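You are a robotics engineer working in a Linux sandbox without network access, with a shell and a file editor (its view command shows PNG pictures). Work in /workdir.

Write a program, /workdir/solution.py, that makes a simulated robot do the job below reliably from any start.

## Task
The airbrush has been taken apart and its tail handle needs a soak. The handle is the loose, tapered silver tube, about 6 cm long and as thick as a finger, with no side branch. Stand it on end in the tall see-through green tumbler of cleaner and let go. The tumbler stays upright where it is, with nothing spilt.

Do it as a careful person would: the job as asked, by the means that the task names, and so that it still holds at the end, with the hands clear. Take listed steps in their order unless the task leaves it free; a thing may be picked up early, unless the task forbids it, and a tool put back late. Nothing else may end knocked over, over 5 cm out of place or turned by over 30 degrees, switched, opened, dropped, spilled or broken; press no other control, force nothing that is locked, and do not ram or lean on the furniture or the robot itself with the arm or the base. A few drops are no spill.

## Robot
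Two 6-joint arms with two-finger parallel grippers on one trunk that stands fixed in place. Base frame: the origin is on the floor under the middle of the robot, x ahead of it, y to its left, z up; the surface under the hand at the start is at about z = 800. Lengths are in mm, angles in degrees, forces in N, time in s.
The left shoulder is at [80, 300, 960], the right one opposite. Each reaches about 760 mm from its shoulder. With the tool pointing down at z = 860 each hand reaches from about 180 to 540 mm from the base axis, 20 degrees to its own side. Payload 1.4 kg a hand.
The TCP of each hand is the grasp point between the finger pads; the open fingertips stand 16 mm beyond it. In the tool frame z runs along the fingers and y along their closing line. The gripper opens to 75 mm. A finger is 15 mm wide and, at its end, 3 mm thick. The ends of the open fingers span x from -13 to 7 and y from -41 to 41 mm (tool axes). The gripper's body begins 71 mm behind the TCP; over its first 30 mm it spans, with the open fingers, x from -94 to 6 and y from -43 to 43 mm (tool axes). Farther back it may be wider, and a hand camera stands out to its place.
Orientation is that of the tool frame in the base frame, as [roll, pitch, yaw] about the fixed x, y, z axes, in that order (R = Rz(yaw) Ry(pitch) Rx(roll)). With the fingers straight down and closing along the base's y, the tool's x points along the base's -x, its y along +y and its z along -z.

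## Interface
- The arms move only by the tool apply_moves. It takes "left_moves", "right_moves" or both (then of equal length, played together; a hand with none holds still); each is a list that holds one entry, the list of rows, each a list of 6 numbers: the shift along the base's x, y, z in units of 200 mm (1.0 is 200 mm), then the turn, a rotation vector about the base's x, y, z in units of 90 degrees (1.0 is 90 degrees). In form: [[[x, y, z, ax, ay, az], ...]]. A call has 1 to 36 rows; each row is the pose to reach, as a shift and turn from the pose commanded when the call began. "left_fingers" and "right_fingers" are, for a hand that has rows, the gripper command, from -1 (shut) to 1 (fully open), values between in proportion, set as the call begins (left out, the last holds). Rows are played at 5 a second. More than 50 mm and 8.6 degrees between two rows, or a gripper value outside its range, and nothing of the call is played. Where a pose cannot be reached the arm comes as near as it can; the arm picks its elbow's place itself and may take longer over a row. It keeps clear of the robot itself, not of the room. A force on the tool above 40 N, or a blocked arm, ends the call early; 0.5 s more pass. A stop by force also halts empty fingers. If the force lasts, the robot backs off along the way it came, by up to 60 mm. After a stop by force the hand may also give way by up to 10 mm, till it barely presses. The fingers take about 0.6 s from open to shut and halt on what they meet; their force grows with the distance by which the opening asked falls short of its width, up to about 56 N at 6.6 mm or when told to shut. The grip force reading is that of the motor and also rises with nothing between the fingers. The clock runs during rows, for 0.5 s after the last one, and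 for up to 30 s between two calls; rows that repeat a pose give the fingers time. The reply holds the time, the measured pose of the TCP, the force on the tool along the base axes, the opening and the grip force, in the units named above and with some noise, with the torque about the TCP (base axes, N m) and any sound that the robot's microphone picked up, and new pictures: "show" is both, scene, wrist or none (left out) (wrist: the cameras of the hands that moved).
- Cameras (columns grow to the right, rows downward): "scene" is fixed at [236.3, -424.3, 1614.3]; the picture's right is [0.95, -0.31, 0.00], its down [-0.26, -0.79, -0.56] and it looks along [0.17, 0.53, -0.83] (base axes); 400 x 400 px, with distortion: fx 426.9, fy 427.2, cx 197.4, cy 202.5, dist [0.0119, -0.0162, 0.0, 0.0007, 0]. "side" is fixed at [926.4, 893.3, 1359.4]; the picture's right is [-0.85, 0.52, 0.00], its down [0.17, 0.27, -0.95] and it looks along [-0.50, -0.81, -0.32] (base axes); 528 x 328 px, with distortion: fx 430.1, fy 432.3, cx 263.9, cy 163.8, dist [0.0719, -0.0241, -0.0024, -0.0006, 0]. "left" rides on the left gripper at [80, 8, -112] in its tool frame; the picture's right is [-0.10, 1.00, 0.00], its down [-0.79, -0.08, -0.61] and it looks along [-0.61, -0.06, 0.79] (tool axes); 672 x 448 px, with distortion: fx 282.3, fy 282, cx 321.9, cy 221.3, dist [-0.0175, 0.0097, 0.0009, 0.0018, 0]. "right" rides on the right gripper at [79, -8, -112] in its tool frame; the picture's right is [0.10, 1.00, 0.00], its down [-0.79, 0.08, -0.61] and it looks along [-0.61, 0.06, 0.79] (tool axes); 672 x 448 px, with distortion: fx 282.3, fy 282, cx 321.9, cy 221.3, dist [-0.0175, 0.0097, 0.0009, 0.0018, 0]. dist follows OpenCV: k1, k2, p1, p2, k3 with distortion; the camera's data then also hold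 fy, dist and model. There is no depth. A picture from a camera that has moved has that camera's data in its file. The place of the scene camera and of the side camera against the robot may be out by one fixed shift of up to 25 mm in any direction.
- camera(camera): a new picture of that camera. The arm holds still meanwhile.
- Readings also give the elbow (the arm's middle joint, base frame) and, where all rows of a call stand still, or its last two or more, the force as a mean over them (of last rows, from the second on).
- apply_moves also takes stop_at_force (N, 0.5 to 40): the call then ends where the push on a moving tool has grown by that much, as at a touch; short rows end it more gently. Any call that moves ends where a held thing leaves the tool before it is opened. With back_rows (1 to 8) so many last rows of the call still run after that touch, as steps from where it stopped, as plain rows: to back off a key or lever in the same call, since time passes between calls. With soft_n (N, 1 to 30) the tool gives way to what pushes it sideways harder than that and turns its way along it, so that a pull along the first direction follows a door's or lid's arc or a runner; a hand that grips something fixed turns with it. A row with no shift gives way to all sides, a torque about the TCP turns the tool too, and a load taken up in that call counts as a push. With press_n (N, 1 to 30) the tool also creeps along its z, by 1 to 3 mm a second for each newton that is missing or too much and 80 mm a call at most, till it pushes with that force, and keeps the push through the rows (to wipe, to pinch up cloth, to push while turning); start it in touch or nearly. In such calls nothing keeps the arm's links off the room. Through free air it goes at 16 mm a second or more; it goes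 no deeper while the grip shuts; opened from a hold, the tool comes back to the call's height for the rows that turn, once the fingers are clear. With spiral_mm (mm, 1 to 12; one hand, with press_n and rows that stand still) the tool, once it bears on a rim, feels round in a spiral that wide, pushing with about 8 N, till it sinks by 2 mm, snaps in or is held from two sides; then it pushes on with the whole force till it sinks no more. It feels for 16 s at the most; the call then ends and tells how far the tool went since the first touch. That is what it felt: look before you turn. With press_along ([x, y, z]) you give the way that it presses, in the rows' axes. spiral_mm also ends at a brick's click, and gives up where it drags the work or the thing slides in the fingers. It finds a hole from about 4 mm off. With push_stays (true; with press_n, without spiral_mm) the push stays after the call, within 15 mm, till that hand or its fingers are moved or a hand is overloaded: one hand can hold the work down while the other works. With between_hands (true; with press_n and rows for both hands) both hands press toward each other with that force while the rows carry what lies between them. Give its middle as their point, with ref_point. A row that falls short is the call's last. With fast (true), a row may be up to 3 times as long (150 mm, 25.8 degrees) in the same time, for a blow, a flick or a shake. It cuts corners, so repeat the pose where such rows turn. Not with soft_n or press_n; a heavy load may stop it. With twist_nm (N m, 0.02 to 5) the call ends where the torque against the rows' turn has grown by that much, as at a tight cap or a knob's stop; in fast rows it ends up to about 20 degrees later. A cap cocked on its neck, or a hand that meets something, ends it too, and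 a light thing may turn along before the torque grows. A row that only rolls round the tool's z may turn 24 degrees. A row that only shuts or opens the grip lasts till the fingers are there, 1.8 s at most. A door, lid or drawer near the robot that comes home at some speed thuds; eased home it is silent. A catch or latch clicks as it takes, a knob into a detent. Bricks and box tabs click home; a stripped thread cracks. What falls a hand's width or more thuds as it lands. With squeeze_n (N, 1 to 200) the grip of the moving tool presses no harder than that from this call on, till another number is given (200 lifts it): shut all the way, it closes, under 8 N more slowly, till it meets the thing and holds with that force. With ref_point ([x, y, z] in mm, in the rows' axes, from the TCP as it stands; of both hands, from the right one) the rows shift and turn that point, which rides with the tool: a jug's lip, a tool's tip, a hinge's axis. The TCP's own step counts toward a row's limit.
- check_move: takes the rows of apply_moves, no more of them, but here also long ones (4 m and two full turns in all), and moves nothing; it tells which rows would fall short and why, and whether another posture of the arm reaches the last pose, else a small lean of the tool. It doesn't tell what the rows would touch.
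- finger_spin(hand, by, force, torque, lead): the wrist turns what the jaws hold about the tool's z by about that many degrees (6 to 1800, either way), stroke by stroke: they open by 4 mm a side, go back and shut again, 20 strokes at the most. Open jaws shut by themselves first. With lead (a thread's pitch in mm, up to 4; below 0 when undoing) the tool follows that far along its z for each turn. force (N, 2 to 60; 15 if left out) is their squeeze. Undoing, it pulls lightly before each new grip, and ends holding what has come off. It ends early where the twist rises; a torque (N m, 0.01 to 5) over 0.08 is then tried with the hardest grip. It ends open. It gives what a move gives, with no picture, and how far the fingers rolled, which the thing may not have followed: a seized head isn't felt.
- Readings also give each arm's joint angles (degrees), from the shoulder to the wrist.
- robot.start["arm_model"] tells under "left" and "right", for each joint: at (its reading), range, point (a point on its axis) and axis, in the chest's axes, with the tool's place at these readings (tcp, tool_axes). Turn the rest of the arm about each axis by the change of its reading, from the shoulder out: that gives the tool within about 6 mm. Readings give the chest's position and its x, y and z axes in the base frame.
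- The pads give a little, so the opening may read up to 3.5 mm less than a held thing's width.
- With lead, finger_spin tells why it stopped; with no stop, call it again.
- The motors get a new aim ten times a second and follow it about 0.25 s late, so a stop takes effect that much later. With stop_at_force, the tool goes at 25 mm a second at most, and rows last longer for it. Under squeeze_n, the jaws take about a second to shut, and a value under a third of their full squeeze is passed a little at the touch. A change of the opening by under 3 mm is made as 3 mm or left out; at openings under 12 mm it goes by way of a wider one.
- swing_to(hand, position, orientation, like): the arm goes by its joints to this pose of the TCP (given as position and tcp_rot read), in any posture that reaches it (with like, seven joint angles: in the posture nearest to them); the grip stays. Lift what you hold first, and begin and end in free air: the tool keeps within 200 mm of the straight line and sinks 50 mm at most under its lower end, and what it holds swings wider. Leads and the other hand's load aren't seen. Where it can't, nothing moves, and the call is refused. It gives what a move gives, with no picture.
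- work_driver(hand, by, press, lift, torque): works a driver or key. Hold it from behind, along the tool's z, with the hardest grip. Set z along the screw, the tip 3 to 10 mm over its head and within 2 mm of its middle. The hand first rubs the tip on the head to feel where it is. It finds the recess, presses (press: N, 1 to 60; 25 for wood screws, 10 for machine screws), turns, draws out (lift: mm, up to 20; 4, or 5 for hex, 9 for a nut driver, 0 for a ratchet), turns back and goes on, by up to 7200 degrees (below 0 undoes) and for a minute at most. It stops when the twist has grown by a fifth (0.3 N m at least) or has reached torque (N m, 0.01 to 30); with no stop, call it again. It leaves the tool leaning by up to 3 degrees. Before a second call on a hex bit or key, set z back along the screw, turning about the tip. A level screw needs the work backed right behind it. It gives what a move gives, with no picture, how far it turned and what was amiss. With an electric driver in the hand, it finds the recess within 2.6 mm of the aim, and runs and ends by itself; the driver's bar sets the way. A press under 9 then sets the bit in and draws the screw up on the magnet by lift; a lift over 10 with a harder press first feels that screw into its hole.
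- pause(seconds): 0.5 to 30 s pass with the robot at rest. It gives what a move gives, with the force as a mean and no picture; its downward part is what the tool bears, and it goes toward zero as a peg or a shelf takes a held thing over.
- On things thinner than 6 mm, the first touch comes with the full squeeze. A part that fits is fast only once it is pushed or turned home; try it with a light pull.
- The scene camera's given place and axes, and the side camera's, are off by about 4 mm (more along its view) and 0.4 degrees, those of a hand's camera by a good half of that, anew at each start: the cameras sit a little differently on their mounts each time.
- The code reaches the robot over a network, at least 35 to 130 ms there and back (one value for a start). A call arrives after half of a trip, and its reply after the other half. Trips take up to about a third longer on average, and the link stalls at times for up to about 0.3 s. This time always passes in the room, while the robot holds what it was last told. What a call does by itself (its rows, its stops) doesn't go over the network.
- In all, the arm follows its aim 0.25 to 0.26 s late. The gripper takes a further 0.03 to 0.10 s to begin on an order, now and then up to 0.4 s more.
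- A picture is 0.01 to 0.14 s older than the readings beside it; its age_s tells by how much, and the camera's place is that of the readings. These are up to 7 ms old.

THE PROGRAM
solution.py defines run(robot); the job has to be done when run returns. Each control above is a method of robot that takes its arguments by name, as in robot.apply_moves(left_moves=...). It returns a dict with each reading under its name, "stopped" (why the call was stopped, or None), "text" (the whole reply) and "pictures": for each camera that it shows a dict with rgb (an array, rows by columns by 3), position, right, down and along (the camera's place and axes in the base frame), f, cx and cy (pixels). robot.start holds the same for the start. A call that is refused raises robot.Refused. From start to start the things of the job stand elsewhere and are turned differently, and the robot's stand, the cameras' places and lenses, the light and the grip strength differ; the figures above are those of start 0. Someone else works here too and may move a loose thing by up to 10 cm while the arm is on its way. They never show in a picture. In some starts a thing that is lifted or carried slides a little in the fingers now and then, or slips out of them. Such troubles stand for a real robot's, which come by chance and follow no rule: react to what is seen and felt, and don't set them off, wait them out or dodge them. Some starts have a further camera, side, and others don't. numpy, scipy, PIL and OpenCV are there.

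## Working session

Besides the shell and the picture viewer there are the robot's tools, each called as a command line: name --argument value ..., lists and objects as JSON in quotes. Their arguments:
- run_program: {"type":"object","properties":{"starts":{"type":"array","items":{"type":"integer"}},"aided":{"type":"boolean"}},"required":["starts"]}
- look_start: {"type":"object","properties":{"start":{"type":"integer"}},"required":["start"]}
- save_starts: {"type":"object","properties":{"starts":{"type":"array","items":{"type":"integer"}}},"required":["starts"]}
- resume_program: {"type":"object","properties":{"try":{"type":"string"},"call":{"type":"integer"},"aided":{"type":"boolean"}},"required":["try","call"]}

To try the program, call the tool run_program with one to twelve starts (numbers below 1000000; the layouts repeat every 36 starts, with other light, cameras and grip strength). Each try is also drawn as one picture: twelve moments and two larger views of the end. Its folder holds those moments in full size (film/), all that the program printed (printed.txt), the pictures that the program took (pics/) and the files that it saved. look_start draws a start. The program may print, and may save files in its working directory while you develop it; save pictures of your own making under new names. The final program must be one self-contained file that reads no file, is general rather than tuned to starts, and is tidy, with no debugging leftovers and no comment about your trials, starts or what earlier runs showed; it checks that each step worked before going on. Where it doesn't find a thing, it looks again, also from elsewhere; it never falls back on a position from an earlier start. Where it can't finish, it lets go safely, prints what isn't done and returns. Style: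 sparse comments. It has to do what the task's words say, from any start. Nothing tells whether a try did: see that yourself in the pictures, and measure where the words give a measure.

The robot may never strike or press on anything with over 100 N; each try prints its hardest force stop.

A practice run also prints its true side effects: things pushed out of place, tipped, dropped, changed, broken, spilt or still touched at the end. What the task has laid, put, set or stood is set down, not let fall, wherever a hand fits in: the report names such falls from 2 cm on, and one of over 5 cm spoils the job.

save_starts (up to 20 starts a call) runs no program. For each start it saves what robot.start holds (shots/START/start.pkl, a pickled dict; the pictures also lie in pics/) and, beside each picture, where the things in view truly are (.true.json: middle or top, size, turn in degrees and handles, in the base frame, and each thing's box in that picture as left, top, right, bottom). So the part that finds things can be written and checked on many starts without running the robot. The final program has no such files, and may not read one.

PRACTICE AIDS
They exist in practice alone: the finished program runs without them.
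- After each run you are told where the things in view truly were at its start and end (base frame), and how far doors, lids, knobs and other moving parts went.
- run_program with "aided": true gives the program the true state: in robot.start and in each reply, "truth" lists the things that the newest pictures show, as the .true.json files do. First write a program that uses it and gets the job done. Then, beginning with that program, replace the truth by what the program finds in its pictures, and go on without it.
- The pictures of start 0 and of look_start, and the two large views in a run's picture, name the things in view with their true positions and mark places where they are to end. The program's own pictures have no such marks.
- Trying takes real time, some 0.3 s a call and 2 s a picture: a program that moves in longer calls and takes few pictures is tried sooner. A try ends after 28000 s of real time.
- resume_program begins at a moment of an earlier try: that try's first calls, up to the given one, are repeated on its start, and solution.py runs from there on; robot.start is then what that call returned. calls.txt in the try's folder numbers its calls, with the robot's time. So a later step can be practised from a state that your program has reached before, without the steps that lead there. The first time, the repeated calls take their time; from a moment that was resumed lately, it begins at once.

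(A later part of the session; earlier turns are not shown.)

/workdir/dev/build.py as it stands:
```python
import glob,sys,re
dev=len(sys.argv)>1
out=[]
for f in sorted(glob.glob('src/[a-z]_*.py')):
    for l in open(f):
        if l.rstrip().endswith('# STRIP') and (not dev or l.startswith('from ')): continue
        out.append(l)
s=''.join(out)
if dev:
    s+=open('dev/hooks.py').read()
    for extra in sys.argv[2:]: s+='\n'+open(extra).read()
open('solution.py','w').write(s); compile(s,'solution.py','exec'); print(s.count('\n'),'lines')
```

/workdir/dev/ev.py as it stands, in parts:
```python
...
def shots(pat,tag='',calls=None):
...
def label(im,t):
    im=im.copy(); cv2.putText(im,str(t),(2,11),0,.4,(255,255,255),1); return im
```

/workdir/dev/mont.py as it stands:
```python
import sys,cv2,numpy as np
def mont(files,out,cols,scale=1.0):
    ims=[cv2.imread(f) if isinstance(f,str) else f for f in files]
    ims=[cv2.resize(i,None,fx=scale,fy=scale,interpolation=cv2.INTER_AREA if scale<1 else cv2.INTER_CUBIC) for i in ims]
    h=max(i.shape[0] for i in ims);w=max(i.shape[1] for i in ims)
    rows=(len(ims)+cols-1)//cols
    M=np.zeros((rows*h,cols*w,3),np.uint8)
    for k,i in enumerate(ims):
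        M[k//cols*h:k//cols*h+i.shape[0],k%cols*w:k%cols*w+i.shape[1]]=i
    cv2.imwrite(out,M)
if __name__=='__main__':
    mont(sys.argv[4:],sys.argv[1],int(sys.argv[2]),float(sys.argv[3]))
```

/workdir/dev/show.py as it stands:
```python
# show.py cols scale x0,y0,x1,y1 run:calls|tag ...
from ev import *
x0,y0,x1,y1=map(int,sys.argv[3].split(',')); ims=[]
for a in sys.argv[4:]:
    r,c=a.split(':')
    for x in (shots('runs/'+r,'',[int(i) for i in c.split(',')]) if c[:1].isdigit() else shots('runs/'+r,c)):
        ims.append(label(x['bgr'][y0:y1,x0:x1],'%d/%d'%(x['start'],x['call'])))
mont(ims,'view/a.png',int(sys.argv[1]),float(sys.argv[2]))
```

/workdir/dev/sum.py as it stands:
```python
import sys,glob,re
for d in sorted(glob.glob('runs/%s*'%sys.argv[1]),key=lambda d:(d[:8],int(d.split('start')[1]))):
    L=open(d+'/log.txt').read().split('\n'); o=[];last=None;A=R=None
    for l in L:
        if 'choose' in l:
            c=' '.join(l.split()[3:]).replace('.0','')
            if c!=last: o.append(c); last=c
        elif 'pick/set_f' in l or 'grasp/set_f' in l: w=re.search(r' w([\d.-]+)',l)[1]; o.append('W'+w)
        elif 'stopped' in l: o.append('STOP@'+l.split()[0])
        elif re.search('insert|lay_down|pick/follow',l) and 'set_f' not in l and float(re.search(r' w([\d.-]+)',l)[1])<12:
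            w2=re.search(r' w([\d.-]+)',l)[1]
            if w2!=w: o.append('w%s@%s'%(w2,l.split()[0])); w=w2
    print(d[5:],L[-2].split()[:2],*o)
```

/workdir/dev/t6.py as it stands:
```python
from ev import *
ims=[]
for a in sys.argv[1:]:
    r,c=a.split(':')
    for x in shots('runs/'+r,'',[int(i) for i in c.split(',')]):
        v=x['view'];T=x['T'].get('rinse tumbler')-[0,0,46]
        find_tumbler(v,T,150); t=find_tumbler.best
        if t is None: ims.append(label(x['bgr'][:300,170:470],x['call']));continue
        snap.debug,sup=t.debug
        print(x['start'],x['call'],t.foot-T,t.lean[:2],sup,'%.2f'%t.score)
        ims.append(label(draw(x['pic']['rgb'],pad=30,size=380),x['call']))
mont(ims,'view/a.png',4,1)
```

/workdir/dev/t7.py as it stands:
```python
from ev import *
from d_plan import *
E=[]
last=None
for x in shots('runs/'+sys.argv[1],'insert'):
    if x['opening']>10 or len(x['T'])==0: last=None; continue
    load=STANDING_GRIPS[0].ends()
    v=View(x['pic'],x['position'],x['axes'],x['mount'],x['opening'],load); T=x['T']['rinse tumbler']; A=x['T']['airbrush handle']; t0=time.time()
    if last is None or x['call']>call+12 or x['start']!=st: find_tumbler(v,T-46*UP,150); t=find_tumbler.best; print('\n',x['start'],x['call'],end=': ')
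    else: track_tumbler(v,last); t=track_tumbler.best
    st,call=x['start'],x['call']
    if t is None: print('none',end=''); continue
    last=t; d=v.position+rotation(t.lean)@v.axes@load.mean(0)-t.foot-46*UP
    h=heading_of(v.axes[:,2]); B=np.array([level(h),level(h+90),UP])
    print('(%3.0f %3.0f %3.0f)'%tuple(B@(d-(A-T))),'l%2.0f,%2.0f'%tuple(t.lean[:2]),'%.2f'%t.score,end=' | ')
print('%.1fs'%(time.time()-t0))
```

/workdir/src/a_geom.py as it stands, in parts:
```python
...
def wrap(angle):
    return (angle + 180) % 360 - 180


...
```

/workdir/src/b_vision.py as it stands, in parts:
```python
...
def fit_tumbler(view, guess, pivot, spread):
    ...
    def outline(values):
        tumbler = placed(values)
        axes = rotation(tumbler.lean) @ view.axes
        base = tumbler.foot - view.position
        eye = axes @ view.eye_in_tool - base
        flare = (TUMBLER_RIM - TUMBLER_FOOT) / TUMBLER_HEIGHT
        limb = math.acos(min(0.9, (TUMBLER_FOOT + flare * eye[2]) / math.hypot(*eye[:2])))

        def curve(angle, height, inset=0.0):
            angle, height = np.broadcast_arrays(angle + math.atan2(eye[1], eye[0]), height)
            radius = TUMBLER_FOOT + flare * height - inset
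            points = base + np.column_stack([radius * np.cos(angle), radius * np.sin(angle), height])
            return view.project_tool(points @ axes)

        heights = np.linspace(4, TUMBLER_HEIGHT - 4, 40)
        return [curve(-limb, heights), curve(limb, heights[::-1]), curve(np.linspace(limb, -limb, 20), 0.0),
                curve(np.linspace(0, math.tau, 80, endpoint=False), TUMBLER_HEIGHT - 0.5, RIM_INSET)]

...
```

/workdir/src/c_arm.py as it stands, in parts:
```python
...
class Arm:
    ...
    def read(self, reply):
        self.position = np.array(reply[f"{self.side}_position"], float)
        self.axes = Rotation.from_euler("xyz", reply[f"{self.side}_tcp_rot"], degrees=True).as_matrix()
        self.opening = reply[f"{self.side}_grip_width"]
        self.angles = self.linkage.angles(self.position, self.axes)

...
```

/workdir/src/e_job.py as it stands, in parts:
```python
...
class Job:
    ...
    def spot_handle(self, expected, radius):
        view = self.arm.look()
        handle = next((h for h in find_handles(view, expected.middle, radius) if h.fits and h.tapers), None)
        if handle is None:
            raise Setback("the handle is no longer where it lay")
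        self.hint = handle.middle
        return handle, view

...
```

View /workdir/view/a.png

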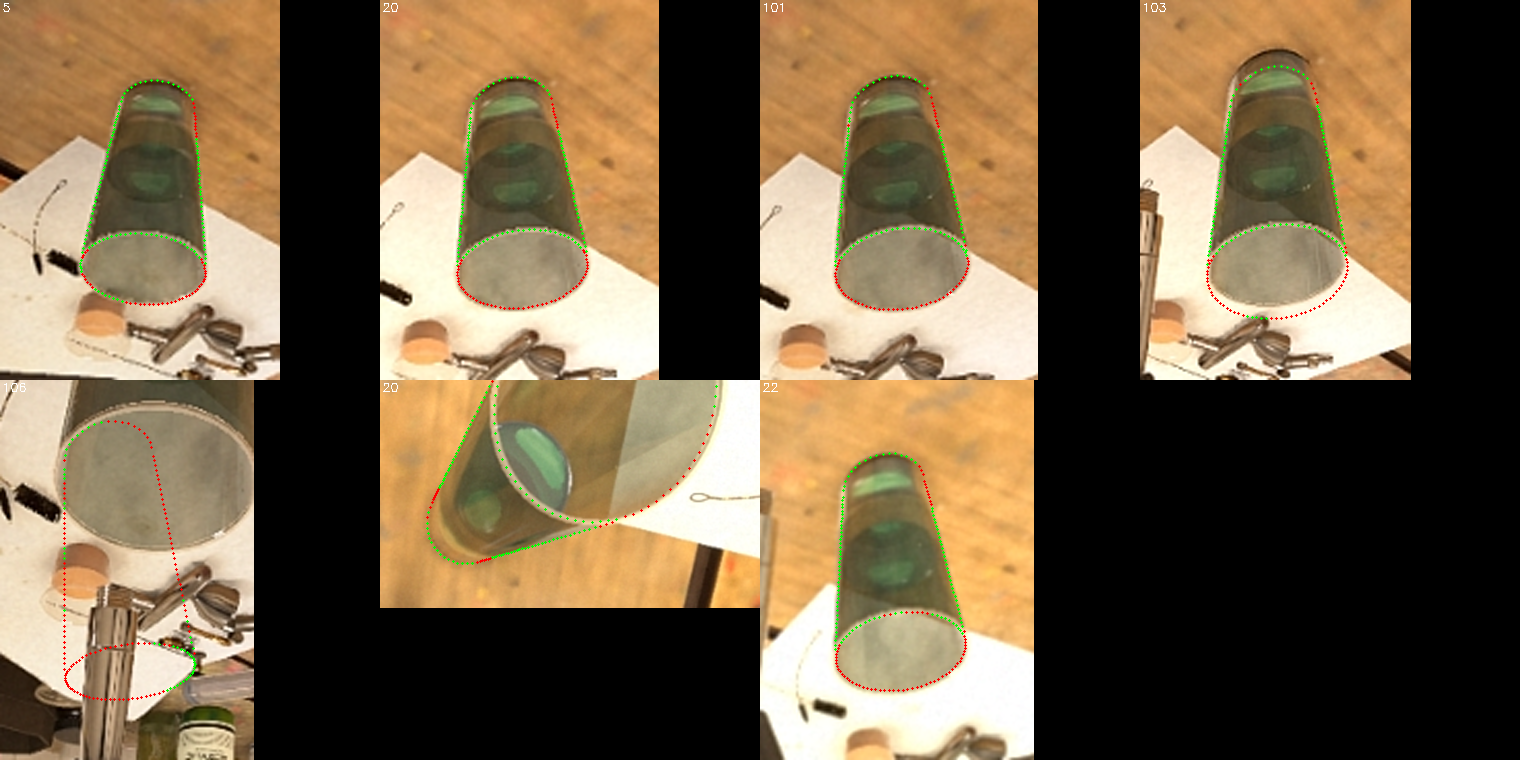

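```bash
cd /workdir && sed -i 's/curve(np.linspace(0, math.tau, 80, endpoint=False), TUMBLER_HEIGHT/curve(np.linspace(0, -math.tau, 80, endpoint=False), TUMBLER_HEIGHT/' src/b_vision.py && python3 dev/t6.py 013_start47:5,20,101,103,106 013_start39:20,21,22,23,24,25 && python3 dev/t7.py '013*'
```

```text
47 5 [  6.8 -17.1  -0.1] [-1.0 -1.6] [ 0.7  0.8  0.7  0.8] 0.75
47 20 [12.0 -2.8 -3.6] [-2.7 -2.0] [ 0.7  0.8  0.7  0.8] 0.76
47 101 [10.4 -2.9 -2.7] [-2.9 -1.8] [ 0.6  0.7  0.7  0.8] 0.74
47 103 [ 5.4 -0.2 -1.4] [-3.6 -2.7] [ 0.6  0.7  0.7  0.8] 0.74
47 106 [ 48.0  49.5  14.1] [ 2.9  6.3] [ 0.1  0.3  0.4  0.3] 0.23
39 20 [-4.6  3.7  3.9] [-0.8  3.2] [ 0.7  0.6  0.4  0.8] 0.69
39 22 [ 5.3  9.3  2.6] [ 0.1  1.9] [ 0.6  0.8  0.7  0.7] 0.71

 15 26: ( -1   8  -2) l-3, 2 0.70 | (  1   7  -2) l-4, 1 0.67 | (  3  -1  -3) l-4, 1 0.60 | (  4   0  -3) l-4, 1 0.55 | (  1   0  -1) l-4, 0 0.63 | (  2  -0  -0) l-4, 0 0.60 | (  1  -1  -1) l-3, 0 0.61 | (  1   0   0) l-3, 0 0.68 | 
 16 20: ( -1  -3   1) l 1,-0 0.70 | 
 16 46: ( -1  -3  -0) l 1,-0 0.71 | ( -1  -1   1) l 0,-0 0.73 | (  1   1  -1) l 1, 1 0.56 | (  1   0   0) l 0, 1 0.69 | (  0   1  -0) l 0, 1 0.65 | (  1   1   1) l 0, 1 0.72 | 
 17 21: (  2   3  -3) l-4, 1 0.75 | (  4   2  -3) l-4, 1 0.75 | (  5  -0  -3) l-4, 0 0.60 | (  4  -0  -3) l-4, 0 0.69 | (  2   0  -0) l-4, 0 0.63 | (  0  -0   0) l-4, 0 0.70 | 
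 39 22: ( -3  -4   3) l 0, 2 0.71 | 
 39 58: ( -2  -3   3) l-0, 2 0.73 | ( -1  -2   3) l-0, 2 0.72 | ( -2   0   1) l-1, 3 0.59 | ( -1  -0   1) l-0, 3 0.52 | ( -0   1   1) l-0, 3 0.69 | ( -1   0   1) l-0, 3 0.69 | (  1   1   0) l-1, 4 0.70 | 
 46 24: (  2   3  -0) l-4, 3 0.74 | (  3   2  -1) l-4, 3 0.75 | (  3  -0  -2) l-5, 2 0.67 | (  3   0  -2) l-5, 2 0.62 | (  2  -0  -0) l-5, 2 0.70 | (  1   0  -0) l-5, 2 0.69 | (  0   0   1) l-5, 2 0.69 | 
 47 20: (-12   9   3) l-3,-2 0.76 | 
 47 101: (-11   7   0) l-3,-2 0.74 | ( -7   5  -0) l-4,-3 0.74 | (  0  -1  -2) l-4,-3 0.56 | 
 49 21: (  4  -6   1) l 1, 2 0.66 | (  5  -3  -3) l 2, 4 0.79 | (  0   0  -3) l 2, 4 0.64 | (  1   1  -3) l 2, 4 0.53 | (  1   1  -3) l 2, 4 0.70 | (  1   0  -2) l 2, 5 0.64 | ( -0  -0  -2) l 2, 4 0.71 | 
 7 19: (  2   6   1) l-4, 5 0.64 | (  2   4  -0) l-4, 5 0.71 | (  2  -0  -0) l-5, 4 0.54 | (  2  -0  -1) l-6, 4 0.59 | (  2   1  -1) l-6, 4 0.65 | (  1   0   1) l-5, 4 0.70 | (  0   0   1) l-5, 4 0.69 | 0.3s
```

View /workdir/view/a.png

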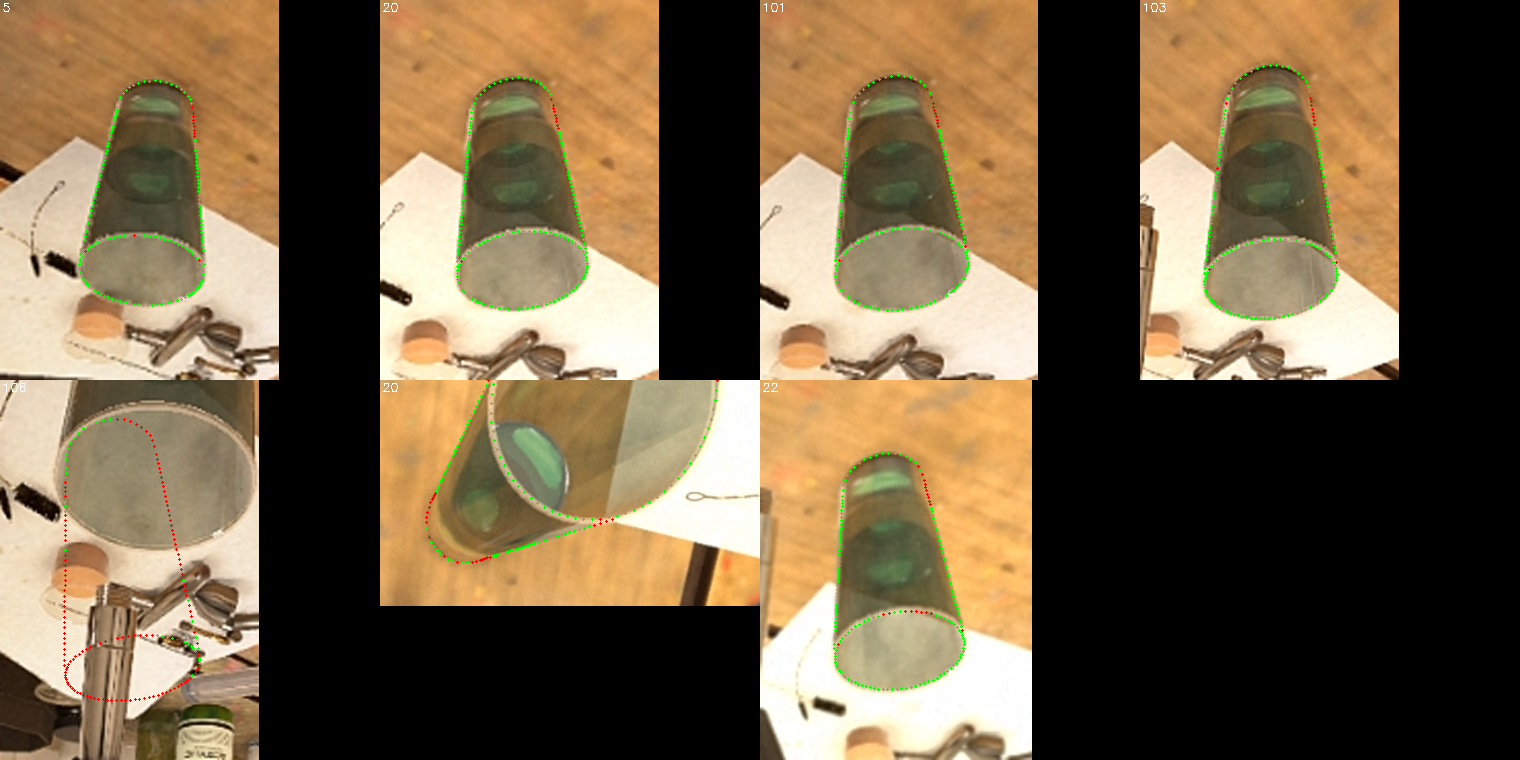

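```bash
cd /workdir && python3 - <<'E'
s=open('src/e_job.py').read()
s=s.replace("if h.fits and h.tapers), None)","if h.fits and (h.tapers or abs(wrap(h.heading - expected.heading)) < 20)), None)")
open('src/e_job.py','w').write(s)
E
python3 dev/build.py dev
```

```text
967 lines
```

run_program --starts '[36,37,38,40,41,42,43,44,45,47,48,50]'

```text
start 36: the program ran to its end; ended at 85 s after 43 calls; force stops 0; side effects: none; picture: runs/014_start36/film.png
truly, at the start (base frame, mm): airbrush handle middle [480.0, -106.0, 805.0], turned 0.0 degrees; rinse tumbler middle [511.0, 71.0, 846.0], turned 109.0 degrees; air valve middle [686.0, 169.0, 806.0], turned 51.0 degrees; needle case middle [734.0, 245.0, 808.0], turned 69.0 degrees; chuck nut middle [714.0, 175.0, 804.0], turned 179.0 degrees; spring guide middle [706.0, 153.0, 805.0], turned 9.0 degrees; needle guide middle [729.0, 161.0, 803.0], turned -174.0 degrees; airbrush body middle [706.0, 103.0, 808.0], turned 101.0 degrees; needle spring middle [742.0, 153.0, 803.0], turned 8.0 degrees; airbrush trigger middle [758.0, 182.0, 807.0], turned -90.0 degrees; needle cap middle [754.0, 168.0, 803.0], turned -90.0 degrees; sculpting spatula middle [739.0, -127.0, 802.0], turned -84.0 degrees; wooden clay tool middle [724.0, -99.0, 805.0], turned -94.0 degrees; nozzle head middle [753.0, 153.0, 804.0], turned -169.0 degrees; steel pick middle [731.0, -117.0, 803.0], turned -85.0 degrees; pliers handle middle [754.0, -148.0, 806.0], turned to -0.0 degrees (shut 0.0, open 28.0)
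truly, at the end (base frame, mm): airbrush handle middle [517.0, 75.0, 835.0], turned 119.0 degrees; rinse tumbler middle [511.0, 71.0, 846.0], turned 109.0 degrees; blank vinyl toy middle [680.0, -585.0, 855.0], turned -90.0 degrees; turntable plate middle [680.0, -585.0, 819.0], turned to 0.0 degrees (shut 0.0, open 360.0); painting turntable middle [680.0, -585.0, 807.0], turned -90.0 degrees; air valve middle [686.0, 169.0, 806.0], turned 51.0 degrees
truly, parts that move: pliers handle turns from 0 (shut) to 28 (open) degrees: -0 at the start, -0 to -0 on the way, -0 at the end; turntable plate turns from 0 (shut) to 360 (open) degrees: 0 at the start, 0 to 0 on the way, 0 at the end

start 37: the program ran to its end; ended at 91 s after 45 calls; force stops 0; side effects: none; picture: runs/014_start37/film.png
truly, at the start (base frame, mm): airbrush handle middle [530.0, -56.0, 805.0], turned 0.0 degrees; rinse tumbler middle [480.0, 172.0, 846.0], turned 164.0 degrees; air valve middle [736.0, 219.0, 806.0], turned 51.0 degrees; spring guide middle [756.0, 203.0, 805.0], turned 9.0 degrees; top drawer middle [518.0, -400.0, 537.0], slid to 0.0 (shut 0.0, open 315.0); chuck nut middle [764.0, 225.0, 804.0], turned 179.0 degrees; needle case middle [784.0, 295.0, 808.0], turned 69.0 degrees; airbrush body middle [756.0, 153.0, 808.0], turned 101.0 degrees; needle guide middle [779.0, 211.0, 803.0], turned -174.0 degrees; blank toy head middle [730.0, -535.0, 914.0], turned -90.0 degrees; blank vinyl toy middle [730.0, -535.0, 855.0], turned -90.0 degrees; turntable plate middle [730.0, -535.0, 819.0], turned to 0.0 degrees (shut 0.0, open 360.0); needle spring middle [792.0, 203.0, 803.0], turned 8.0 degrees; painting turntable middle [730.0, -535.0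, 807.0], turned -90.0 degrees; airbrush trigger middle [808.0, 232.0, 807.0], turned -90.0 degrees; nozzle head middle [803.0, 203.0, 804.0], turned -169.0 degrees
truly, at the end (base frame, mm): airbrush handle middle [483.0, 175.0, 834.0], turned 136.0 degrees; rinse tumbler middle [480.0, 172.0, 846.0], turned 164.0 degrees; blank toy head middle [730.0, -535.0, 914.0], turned -90.0 degrees; blank vinyl toy middle [730.0, -535.0, 855.0], turned -90.0 degrees
truly, parts that move: top drawer slides from 0 (shut) to 315 (open) mm: 0 at the start, 0 to 0 on the way, 0 at the end; turntable plate turns from 0 (shut) to 360 (open) degrees: 0 at the start, 0 to 0 on the way, 0 at the end; pliers handle turns from 0 (shut) to 28 (open) degrees: -0 at the start, -0 to -0 on the way, -0 at the end

start 38: the program ran to its end; ended at 103 s after 53 calls; force stops 0; side effects: none; picture: runs/014_start38/film.png
truly, at the start (base frame, mm): airbrush handle middle [580.0, -106.0, 805.0], turned 0.0 degrees; rinse tumbler middle [446.0, 0.0, 846.0], turned -85.0 degrees; top drawer middle [568.0, -450.0, 537.0], slid to 0.0 (shut 0.0, open 315.0); air valve middle [786.0, 169.0, 806.0], turned 51.0 degrees; needle case middle [834.0, 245.0, 808.0], turned 69.0 degrees
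truly, at the end (base frame, mm): airbrush handle middle [454.0, 6.0, 835.0], turned 119.0 degrees; rinse tumbler middle [446.0, 0.0, 846.0], turned -85.0 degrees
truly, parts that move: top drawer slides from 0 (shut) to 315 (open) mm: 0 at the start, 0 to 0 on the way, 0 at the end; pliers handle turns from 0 (shut) to 28 (open) degrees: -0 at the start, -0 to -0 on the way, -0 at the end

start 40: the program ran to its end; ended at 84 s after 41 calls; force stops 0; side effects: none; picture: runs/014_start40/film.png
truly, at the start (base frame, mm): airbrush handle middle [580.0, -106.0, 805.0], turned 0.0 degrees; rinse tumbler middle [478.0, 61.0, 846.0], turned 131.0 degrees; top drawer middle [568.0, -450.0, 537.0], slid to 0.0 (shut 0.0, open 315.0); air valve middle [786.0, 169.0, 806.0], turned 51.0 degrees; spring guide middle [806.0, 153.0, 805.0], turned 9.0 degrees; needle case middle [834.0, 245.0, 808.0], turned 69.0 degrees
truly, at the end (base frame, mm): airbrush handle middle [482.0, 65.0, 835.0], turned 125.0 degrees; rinse tumbler middle [478.0, 61.0, 846.0], turned 131.0 degrees
truly, parts that move: top drawer slides from 0 (shut) to 315 (open) mm: 0 at the start, 0 to 0 on the way, 0 at the end; pliers handle turns from 0 (shut) to 28 (open) degrees: -0 at the start, -0 to -0 on the way, -0 at the end

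start 41: the program ran to its end; ended at 85 s after 41 calls; force stops 0; side effects: none; picture: runs/014_start41/film.png
truly, at the start (base frame, mm): airbrush handle middle [530.0, -56.0, 805.0], turned 0.0 degrees; rinse tumbler middle [435.0, -2.0, 846.0], turned 105.0 degrees; air valve middle [736.0, 219.0, 806.0], turned 51.0 degrees; top drawer middle [518.0, -400.0, 537.0], slid to 0.0 (shut 0.0, open 315.0); needle case middle [784.0, 295.0, 808.0], turned 69.0 degrees; airbrush body middle [756.0, 153.0, 808.0], turned 101.0 degrees; needle guide middle [779.0, 211.0, 803.0], turned -174.0 degrees; blank toy head middle [730.0, -535.0, 914.0], turned -90.0 degrees; blank vinyl toy middle [730.0, -535.0, 855.0], turned -90.0 degrees; turntable plate middle [730.0, -535.0, 819.0], turned to 0.0 degrees (shut 0.0, open 360.0); needle spring middle [792.0, 203.0, 803.0], turned 8.0 degrees; painting turntable middle [730.0, -535.0, 807.0], turned -90.0 degrees; airbrush trigger middle [808.0, 232.0, 807.0], turned -90.0 degrees; nozzle head middle [803.0, 203.0, 804.0], turned -169.0 degrees; small plastic cup middle [767.0, 98.0, 816.0], turned -90.0 degrees; paper towel middle [775.0, 119.0, 803.0], its own corners [[650.0, 256.0, 800.0], [647.0, 2.0, 800.0], [899.0, -27.0, 800.0], [894.0, 240.0, 833.0]], 100% lying open
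truly, at the end (base frame, mm): airbrush handle middle [441.0, 3.0, 835.0], turned 115.0 degrees; rinse tumbler middle [435.0, -2.0, 846.0], turned 105.0 degrees; blank toy head middle [730.0, -535.0, 914.0], turned -90.0 degrees; blank vinyl toy middle [730.0, -535.0, 855.0], turned -90.0 degrees
truly, parts that move: top drawer slides from 0 (shut) to 315 (open) mm: 0 at the start, 0 to 0 on the way, 0 at the end; turntable plate turns from 0 (shut) to 360 (open) degrees: 0 at the start, 0 to 0 on the way, 0 at the end; pliers handle turns from 0 (shut) to 28 (open) degrees: -0 at the start, -0 to -0 on the way, -0 at the end

start 42: the program ran to its end; ended at 87 s after 42 calls; force stops 0; side effects: none; picture: runs/014_start42/film.png
truly, at the start (base frame, mm): airbrush handle middle [530.0, -106.0, 805.0], turned 0.0 degrees; rinse tumbler middle [477.0, -25.0, 846.0], turned -36.0 degrees; air valve middle [736.0, 169.0, 806.0], turned 51.0 degrees; needle case middle [784.0, 245.0, 808.0], turned 69.0 degrees; top drawer middle [518.0, -450.0, 537.0], slid to 0.0 (shut 0.0, open 315.0); airbrush body middle [756.0, 103.0, 808.0], turned 101.0 degrees; needle guide middle [779.0, 161.0, 803.0], turned -174.0 degrees; needle spring middle [792.0, 153.0, 803.0], turned 8.0 degrees; airbrush trigger middle [808.0, 182.0, 807.0], turned -90.0 degrees; sculpting spatula middle [789.0, -127.0, 802.0], turned -84.0 degrees; nozzle head middle [803.0, 153.0, 804.0], turned -169.0 degrees; wooden clay tool middle [774.0, -99.0, 805.0], turned -94.0 degrees; blank toy head middle [730.0, -585.0, 914.0], turned -90.0 degrees; blank vinyl toy middle [730.0, -585.0, 855.0], turned -90.0 degrees; steel pick middle [781.0, -117.0, 803.0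], turned -85.0 degrees; turntable plate middle [730.0, -585.0, 819.0], turned to 0.0 degrees (shut 0.0, open 360.0)
truly, at the end (base frame, mm): airbrush handle middle [483.0, -23.0, 835.0], turned 128.0 degrees; rinse tumbler middle [477.0, -25.0, 846.0], turned -36.0 degrees
truly, parts that move: top drawer slides from 0 (shut) to 315 (open) mm: 0 at the start, 0 to 0 on the way, 0 at the end; turntable plate turns from 0 (shut) to 360 (open) degrees: 0 at the start, 0 to 0 on the way, 0 at the end; pliers handle turns from 0 (shut) to 28 (open) degrees: -0 at the start, -0 to -0 on the way, -0 at the end

start 43: the program ran to its end; ended at 99 s after 51 calls; force stops 0; side effects: none; picture: runs/014_start43/film.png
truly, at the start (base frame, mm): airbrush handle middle [530.0, -106.0, 805.0], turned 0.0 degrees; rinse tumbler middle [551.0, 131.0, 846.0], turned 70.0 degrees; air valve middle [736.0, 169.0, 806.0], turned 51.0 degrees; top drawer middle [518.0, -450.0, 537.0], slid to 0.0 (shut 0.0, open 315.0); needle case middle [784.0, 245.0, 808.0], turned 69.0 degrees; chuck nut middle [764.0, 175.0, 804.0], turned 179.0 degrees; spring guide middle [756.0, 153.0, 805.0], turned 9.0 degrees; needle guide middle [779.0, 161.0, 803.0], turned -174.0 degrees; airbrush body middle [756.0, 103.0, 808.0], turned 101.0 degrees; needle spring middle [792.0, 153.0, 803.0], turned 8.0 degrees; sculpting spatula middle [789.0, -127.0, 802.0], turned -84.0 degrees; wooden clay tool middle [774.0, -99.0, 805.0], turned -94.0 degrees; blank vinyl toy middle [730.0, -585.0, 855.0], turned -90.0 degrees; airbrush trigger middle [808.0, 182.0, 807.0], turned -90.0 degrees; needle cap middle [804.0, 168.0, 803.0], turned -90.0 degrees; steel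 pick middle [781.0, -117.0, 803.0], turned -85.0 degrees
truly, at the end (base frame, mm): airbrush handle middle [557.0, 135.0, 835.0], turned 149.0 degrees; rinse tumbler middle [551.0, 131.0, 846.0], turned 70.0 degrees
truly, parts that move: top drawer slides from 0 (shut) to 315 (open) mm: 0 at the start, 0 to 0 on the way, 0 at the end; turntable plate turns from 0 (shut) to 360 (open) degrees: 0 at the start, 0 to 0 on the way, 0 at the end; pliers handle turns from 0 (shut) to 28 (open) degrees: -0 at the start, -0 to -0 on the way, -0 at the end

start 44: the program ran to its end; ended at 88 s after 41 calls; force stops 0; side effects: none; picture: runs/014_start44/film.png
truly, at the start (base frame, mm): airbrush handle middle [480.0, -56.0, 805.0], turned 0.0 degrees; rinse tumbler middle [443.0, 116.0, 846.0], turned 43.0 degrees; air valve middle [686.0, 219.0, 806.0], turned 51.0 degrees; needle case middle [734.0, 295.0, 808.0], turned 69.0 degrees; airbrush body middle [706.0, 153.0, 808.0], turned 101.0 degrees; needle guide middle [729.0, 211.0, 803.0], turned -174.0 degrees; needle spring middle [742.0, 203.0, 803.0], turned 8.0 degrees; blank toy head middle [680.0, -535.0, 914.0], turned -90.0 degrees; blank vinyl toy middle [680.0, -535.0, 855.0], turned -90.0 degrees; turntable plate middle [680.0, -535.0, 819.0], turned to 0.0 degrees (shut 0.0, open 360.0); painting turntable middle [680.0, -535.0, 807.0], turned -90.0 degrees; airbrush trigger middle [758.0, 232.0, 807.0], turned -90.0 degrees; nozzle head middle [753.0, 203.0, 804.0], turned -169.0 degrees; small plastic cup middle [717.0, 98.0, 816.0], turned -90.0 degrees; paper towel middle [725.0, 119.0, 803.0], its own corners [[600.0, 256.0, 800.0], [597.0, 2.0, 800.0],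 [849.0, -27.0, 800.0], [844.0, 240.0, 833.0]], 100% lying open; big cleaning brush middle [689.0, 20.0, 804.0], turned -4.0 degrees
truly, at the end (base frame, mm): airbrush handle middle [448.0, 120.0, 835.0], turned 140.0 degrees; rinse tumbler middle [443.0, 116.0, 846.0], turned 43.0 degrees; blank toy head middle [680.0, -535.0, 914.0], turned -90.0 degrees; blank vinyl toy middle [680.0, -535.0, 855.0], turned -90.0 degrees; turntable plate middle [680.0, -535.0, 819.0], turned to 0.0 degrees (shut 0.0, open 360.0); painting turntable middle [680.0, -535.0, 807.0], turned -90.0 degrees; air valve middle [686.0, 219.0, 806.0], turned 51.0 degrees; needle case middle [734.0, 295.0, 808.0], turned 69.0 degrees
truly, parts that move: turntable plate turns from 0 (shut) to 360 (open) degrees: 0 at the start, 0 to 0 on the way, 0 at the end; pliers handle turns from 0 (shut) to 28 (open) degrees: -0 at the start, -0 to -0 on the way, -0 at the end

start 45: the program ran to its end; ended at 167 s after 75 calls; force stops 0; side effects: none; picture: runs/014_start45/film.png
truly, at the start (base frame, mm): airbrush handle middle [530.0, -56.0, 805.0], turned 0.0 degrees; rinse tumbler middle [605.0, 170.0, 846.0], turned -152.0 degrees; air valve middle [736.0, 219.0, 806.0], turned 51.0 degrees; spring guide middle [756.0, 203.0, 805.0], turned 9.0 degrees; top drawer middle [518.0, -400.0, 537.0], slid to 0.0 (shut 0.0, open 315.0); chuck nut middle [764.0, 225.0, 804.0], turned 179.0 degrees; needle case middle [784.0, 295.0, 808.0], turned 69.0 degrees; airbrush body middle [756.0, 153.0, 808.0], turned 101.0 degrees; needle guide middle [779.0, 211.0, 803.0], turned -174.0 degrees; blank toy head middle [730.0, -535.0, 914.0], turned -90.0 degrees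; blank vinyl toy middle [730.0, -535.0, 855.0], turned -90.0 degrees; turntable plate middle [730.0, -535.0, 819.0], turned to 0.0 degrees (shut 0.0, open 360.0); needle spring middle [792.0, 203.0, 803.0], turned 8.0 degrees; needle cap middle [804.0, 218.0, 803.0], turned -90.0 degrees; airbrush trigger middle [808.0, 232.0, 807.0], turned -90.0 degrees; nozzle head middle [803.0, 203.0, 804.0], turned -169.0 degrees
truly, at the end (base frame, mm): airbrush handle middle [612.0, 170.0, 835.0], turned 122.0 degrees; rinse tumbler middle [605.0, 170.0, 846.0], turned -152.0 degrees; blank toy head middle [730.0, -535.0, 914.0], turned -90.0 degrees; blank vinyl toy middle [730.0, -535.0, 855.0], turned -90.0 degrees
truly, parts that move: top drawer slides from 0 (shut) to 315 (open) mm: 0 at the start, 0 to 0 on the way, 0 at the end; turntable plate turns from 0 (shut) to 360 (open) degrees: 0 at the start, 0 to 0 on the way, 0 at the end; pliers handle turns from 0 (shut) to 28 (open) degrees: -0 at the start, -0 to -0 on the way, -0 at the end

start 47: the program ran to its end; ended at 84 s after 40 calls; force stops 0; side effects: none; picture: runs/014_start47/film.png
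truly, at the start (base frame, mm): airbrush handle middle [480.0, -106.0, 805.0], turned 0.0 degrees; rinse tumbler middle [557.0, -30.0, 846.0], turned 64.0 degrees; air valve middle [686.0, 169.0, 806.0], turned 51.0 degrees; needle case middle [734.0, 245.0, 808.0], turned 69.0 degrees; needle guide middle [729.0, 161.0, 803.0], turned -174.0 degrees; airbrush body middle [706.0, 103.0, 808.0], turned 101.0 degrees; sculpting spatula middle [739.0, -127.0, 802.0], turned -84.0 degrees; wooden clay tool middle [724.0, -99.0, 805.0], turned -94.0 degrees; steel pick middle [731.0, -117.0, 803.0], turned -85.0 degrees; pliers handle middle [754.0, -148.0, 806.0], turned to -0.0 degrees (shut 0.0, open 28.0); pliers middle [747.0, -163.0, 805.0], turned -73.0 degrees; blank toy head middle [680.0, -585.0, 914.0], turned -90.0 degrees; blank vinyl toy middle [680.0, -585.0, 855.0], turned -90.0 degrees; turntable plate middle [680.0, -585.0, 819.0], turned to 0.0 degrees (shut 0.0, open 360.0); painting turntable middle [680.0, -585.0, 807.0], turned -90.0 degrees; paper towel middle [725.0, 69.0, 803.0], its own corners [[600.0, 206.0, 800.0], [597.0, -48.0, 800.0], [849.0, -77.0, 800.0], [844.0, 190.0, 833.0]], 100% lying open
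truly, at the end (base frame, mm): airbrush handle middle [563.0, -27.0, 835.0], turned 116.0 degrees; rinse tumbler middle [557.0, -30.0, 846.0], turned 64.0 degrees; turntable plate middle [680.0, -585.0, 819.0], turned to 0.0 degrees (shut 0.0, open 360.0); painting turntable middle [680.0, -585.0, 807.0], turned -90.0 degrees; air valve middle [686.0, 169.0, 806.0], turned 51.0 degrees
truly, parts that move: pliers handle turns from 0 (shut) to 28 (open) degrees: -0 at the start, -0 to -0 on the way, -0 at the end; turntable plate turns from 0 (shut) to 360 (open) degrees: 0 at the start, 0 to 0 on the way, 0 at the end

start 48: the program ran to its end; ended at 96 s after 48 calls; force stops 0; side effects: none; picture: runs/014_start48/film.png
truly, at the start (base frame, mm): airbrush handle middle [530.0, -56.0, 805.0], turned 0.0 degrees; rinse tumbler middle [470.0, 67.0, 846.0], turned 52.0 degrees; air valve middle [736.0, 219.0, 806.0], turned 51.0 degrees; top drawer middle [518.0, -400.0, 537.0], slid to 0.0 (shut 0.0, open 315.0); spring guide middle [756.0, 203.0, 805.0], turned 9.0 degrees; needle case middle [784.0, 295.0, 808.0], turned 69.0 degrees; airbrush body middle [756.0, 153.0, 808.0], turned 101.0 degrees; needle guide middle [779.0, 211.0, 803.0], turned -174.0 degrees; blank toy head middle [730.0, -535.0, 914.0], turned -90.0 degrees; blank vinyl toy middle [730.0, -535.0, 855.0], turned -90.0 degrees; turntable plate middle [730.0, -535.0, 819.0], turned to 0.0 degrees (shut 0.0, open 360.0); painting turntable middle [730.0, -535.0, 807.0], turned -90.0 degrees; needle spring middle [792.0, 203.0, 803.0], turned 8.0 degrees; needle cap middle [804.0, 218.0, 803.0], turned -90.0 degrees; airbrush trigger middle [808.0, 232.0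, 807.0], turned -90.0 degrees; nozzle head middle [803.0, 203.0, 804.0], turned -169.0 degrees
truly, at the end (base frame, mm): airbrush handle middle [474.0, 71.0, 835.0], turned 131.0 degrees; rinse tumbler middle [470.0, 67.0, 846.0], turned 52.0 degrees; blank toy head middle [730.0, -535.0, 914.0], turned -90.0 degrees; blank vinyl toy middle [730.0, -535.0, 855.0], turned -90.0 degrees
truly, parts that move: top drawer slides from 0 (shut) to 315 (open) mm: 0 at the start, 0 to 0 on the way, 0 at the end; turntable plate turns from 0 (shut) to 360 (open) degrees: 0 at the start, 0 to 0 on the way, 0 at the end; pliers handle turns from 0 (shut) to 28 (open) degrees: -0 at the start, -0 to -0 on the way, -0 at the end

start 50: the program ran to its end; ended at 90 s after 44 calls; force stops 0; side effects: none; picture: runs/014_start50/film.png
truly, at the start (base frame, mm): airbrush handle middle [530.0, -6.0, 805.0], turned 0.0 degrees; rinse tumbler middle [477.0, 140.0, 846.0], turned -25.0 degrees; air valve middle [736.0, 269.0, 806.0], turned 51.0 degrees; top drawer middle [518.0, -350.0, 537.0], slid to 0.0 (shut 0.0, open 315.0); airbrush body middle [756.0, 203.0, 808.0], turned 101.0 degrees; blank toy head middle [730.0, -485.0, 914.0], turned -90.0 degrees; blank vinyl toy middle [730.0, -485.0, 855.0], turned -90.0 degrees; turntable plate middle [730.0, -485.0, 819.0], turned to 0.0 degrees (shut 0.0, open 360.0); needle guide middle [779.0, 261.0, 803.0], turned -174.0 degrees; needle case middle [784.0, 345.0, 808.0], turned 69.0 degrees; big cleaning brush middle [739.0, 70.0, 804.0], turned -4.0 degrees; small plastic cup middle [767.0, 148.0, 816.0], turned -90.0 degrees; needle spring middle [792.0, 253.0, 803.0], turned 8.0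 degrees; paper towel middle [775.0, 169.0, 803.0], its own corners [[650.0, 306.0, 800.0], [647.0, 52.0, 800.0], [899.0, 23.0, 800.0], [894.0, 290.0, 833.0]], 100% lying open; nozzle head middle [803.0, 253.0, 804.0], turned -169.0 degrees; small cleaning brush middle [724.0, 83.0, 803.0], turned -51.0 degrees
truly, at the end (base frame, mm): airbrush handle middle [482.0, 143.0, 835.0], turned 166.0 degrees; rinse tumbler middle [477.0, 140.0, 846.0], turned -25.0 degrees; blank vinyl toy middle [730.0, -485.0, 855.0], turned -90.0 degrees; turntable plate middle [730.0, -485.0, 819.0], turned to 0.0 degrees (shut 0.0, open 360.0); painting turntable middle [730.0, -485.0, 807.0], turned -90.0 degrees
truly, parts that move: top drawer slides from 0 (shut) to 315 (open) mm: 0 at the start, 0 to 0 on the way, 0 at the end; turntable plate turns from 0 (shut) to 360 (open) degrees: 0 at the start, 0 to 0 on the way, 0 at the end; pliers handle turns from 0 (shut) to 28 (open) degrees: -0 at the start, -0 to -0 on the way, -0 at the end
```

```bash
cd /workdir && python3 dev/sum.py 014; cat runs/014*/printed.txt; python3 - <<'E'
import sys; sys.path[:0]=['dev','src']
from ev import *
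ims=[]
for x in shots('runs/014*'):
    if x['load'] is not None: ims.append(label(x['bgr'][95:245,295:355],'%d/%d'%(x['start'],x['call'])))
mont(ims,'view/a.png',22,1.2)
E
```

```text
014_start36 ['43', '84.7'] right [13 0 28 0] W8.4 w8.2@23 w8.1@34
014_start37 ['45', '90.9'] right [13 0 28 0] W8.3
014_start38 ['53', '103.2'] right [13 0 28 0] W8.2
014_start40 ['41', '83.8'] right [13 0 28 0] W8.2
014_start41 ['41', '84.9'] right [13 0 28 0] W8.4 w7.8@20 w11.8@36
014_start42 ['42', '87.2'] right [13 0 28 0] W8.2
014_start43 ['51', '98.5'] right [13 0 28 0] W8.1
014_start44 ['41', '87.6'] right [13 0 28 0] W8.2
014_start45 ['75', '166.6'] right [ 34 180 -20 0] right [34 0 12 0] W10.3 left [13 -6 28 0] W8.4
014_start47 ['40', '83.6'] right [13 0 28 0] W8.1
014_start48 ['48', '95.9'] right [13 0 28 0] W8.4 w8.0@22
014_start50 ['44', '90.4'] right [13 6 28 0] right [13 0 28 0] W8.4
```

View /workdir/view/a.png

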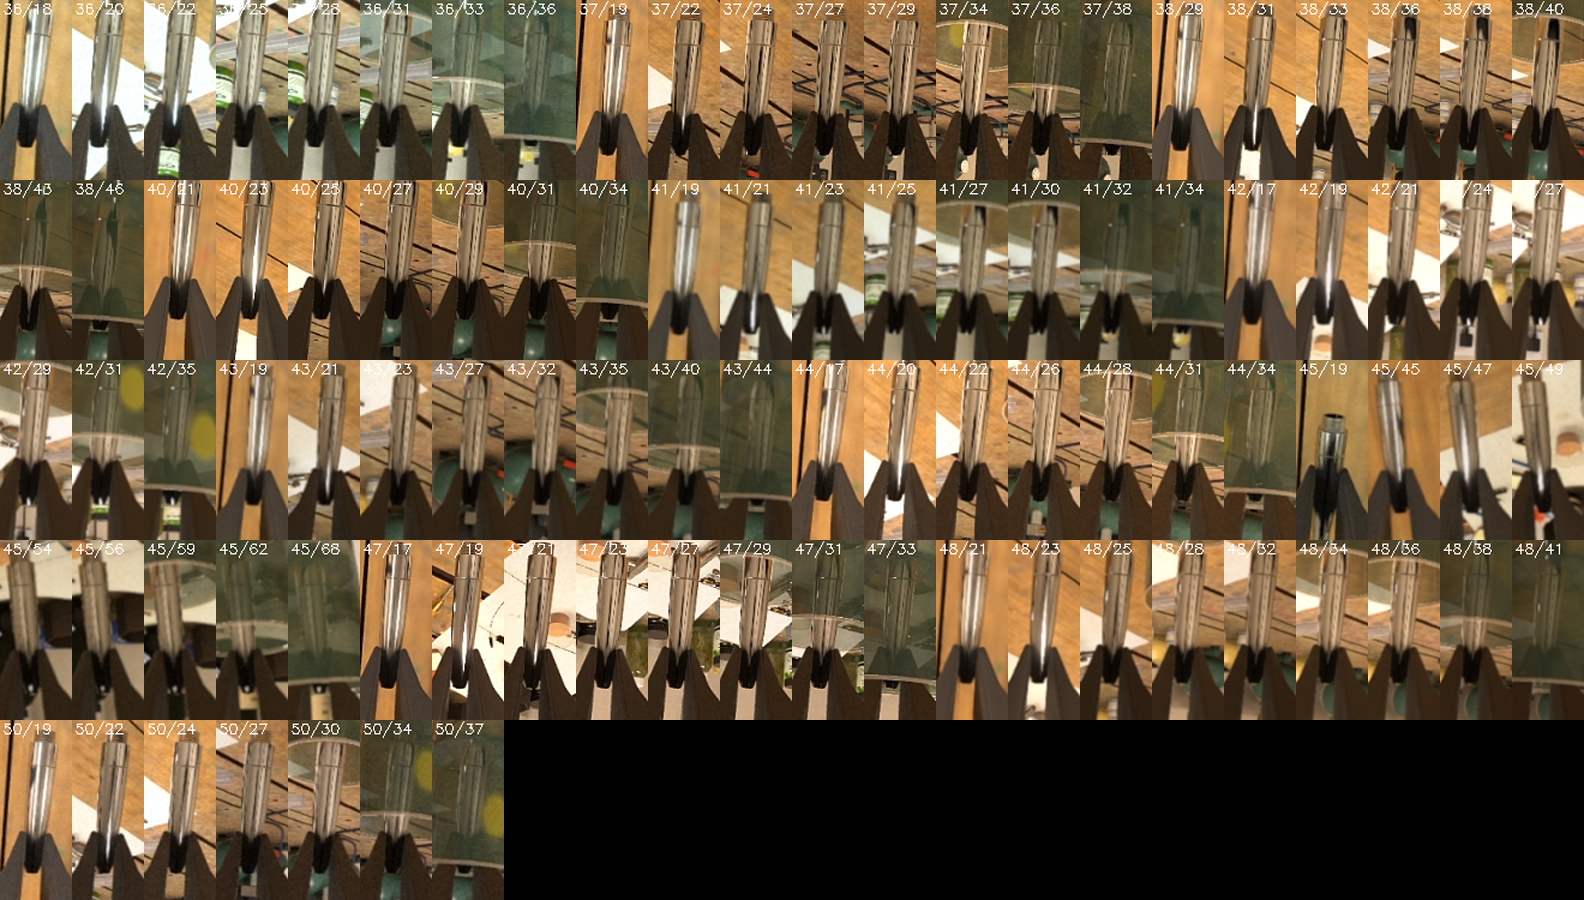

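```bash
cd /workdir && python3 dev/show.py 8 2.4 285,70,365,250 014_start41:17,19,21,23,25 014_start48:19,21,23
```

```text
(no output)
```

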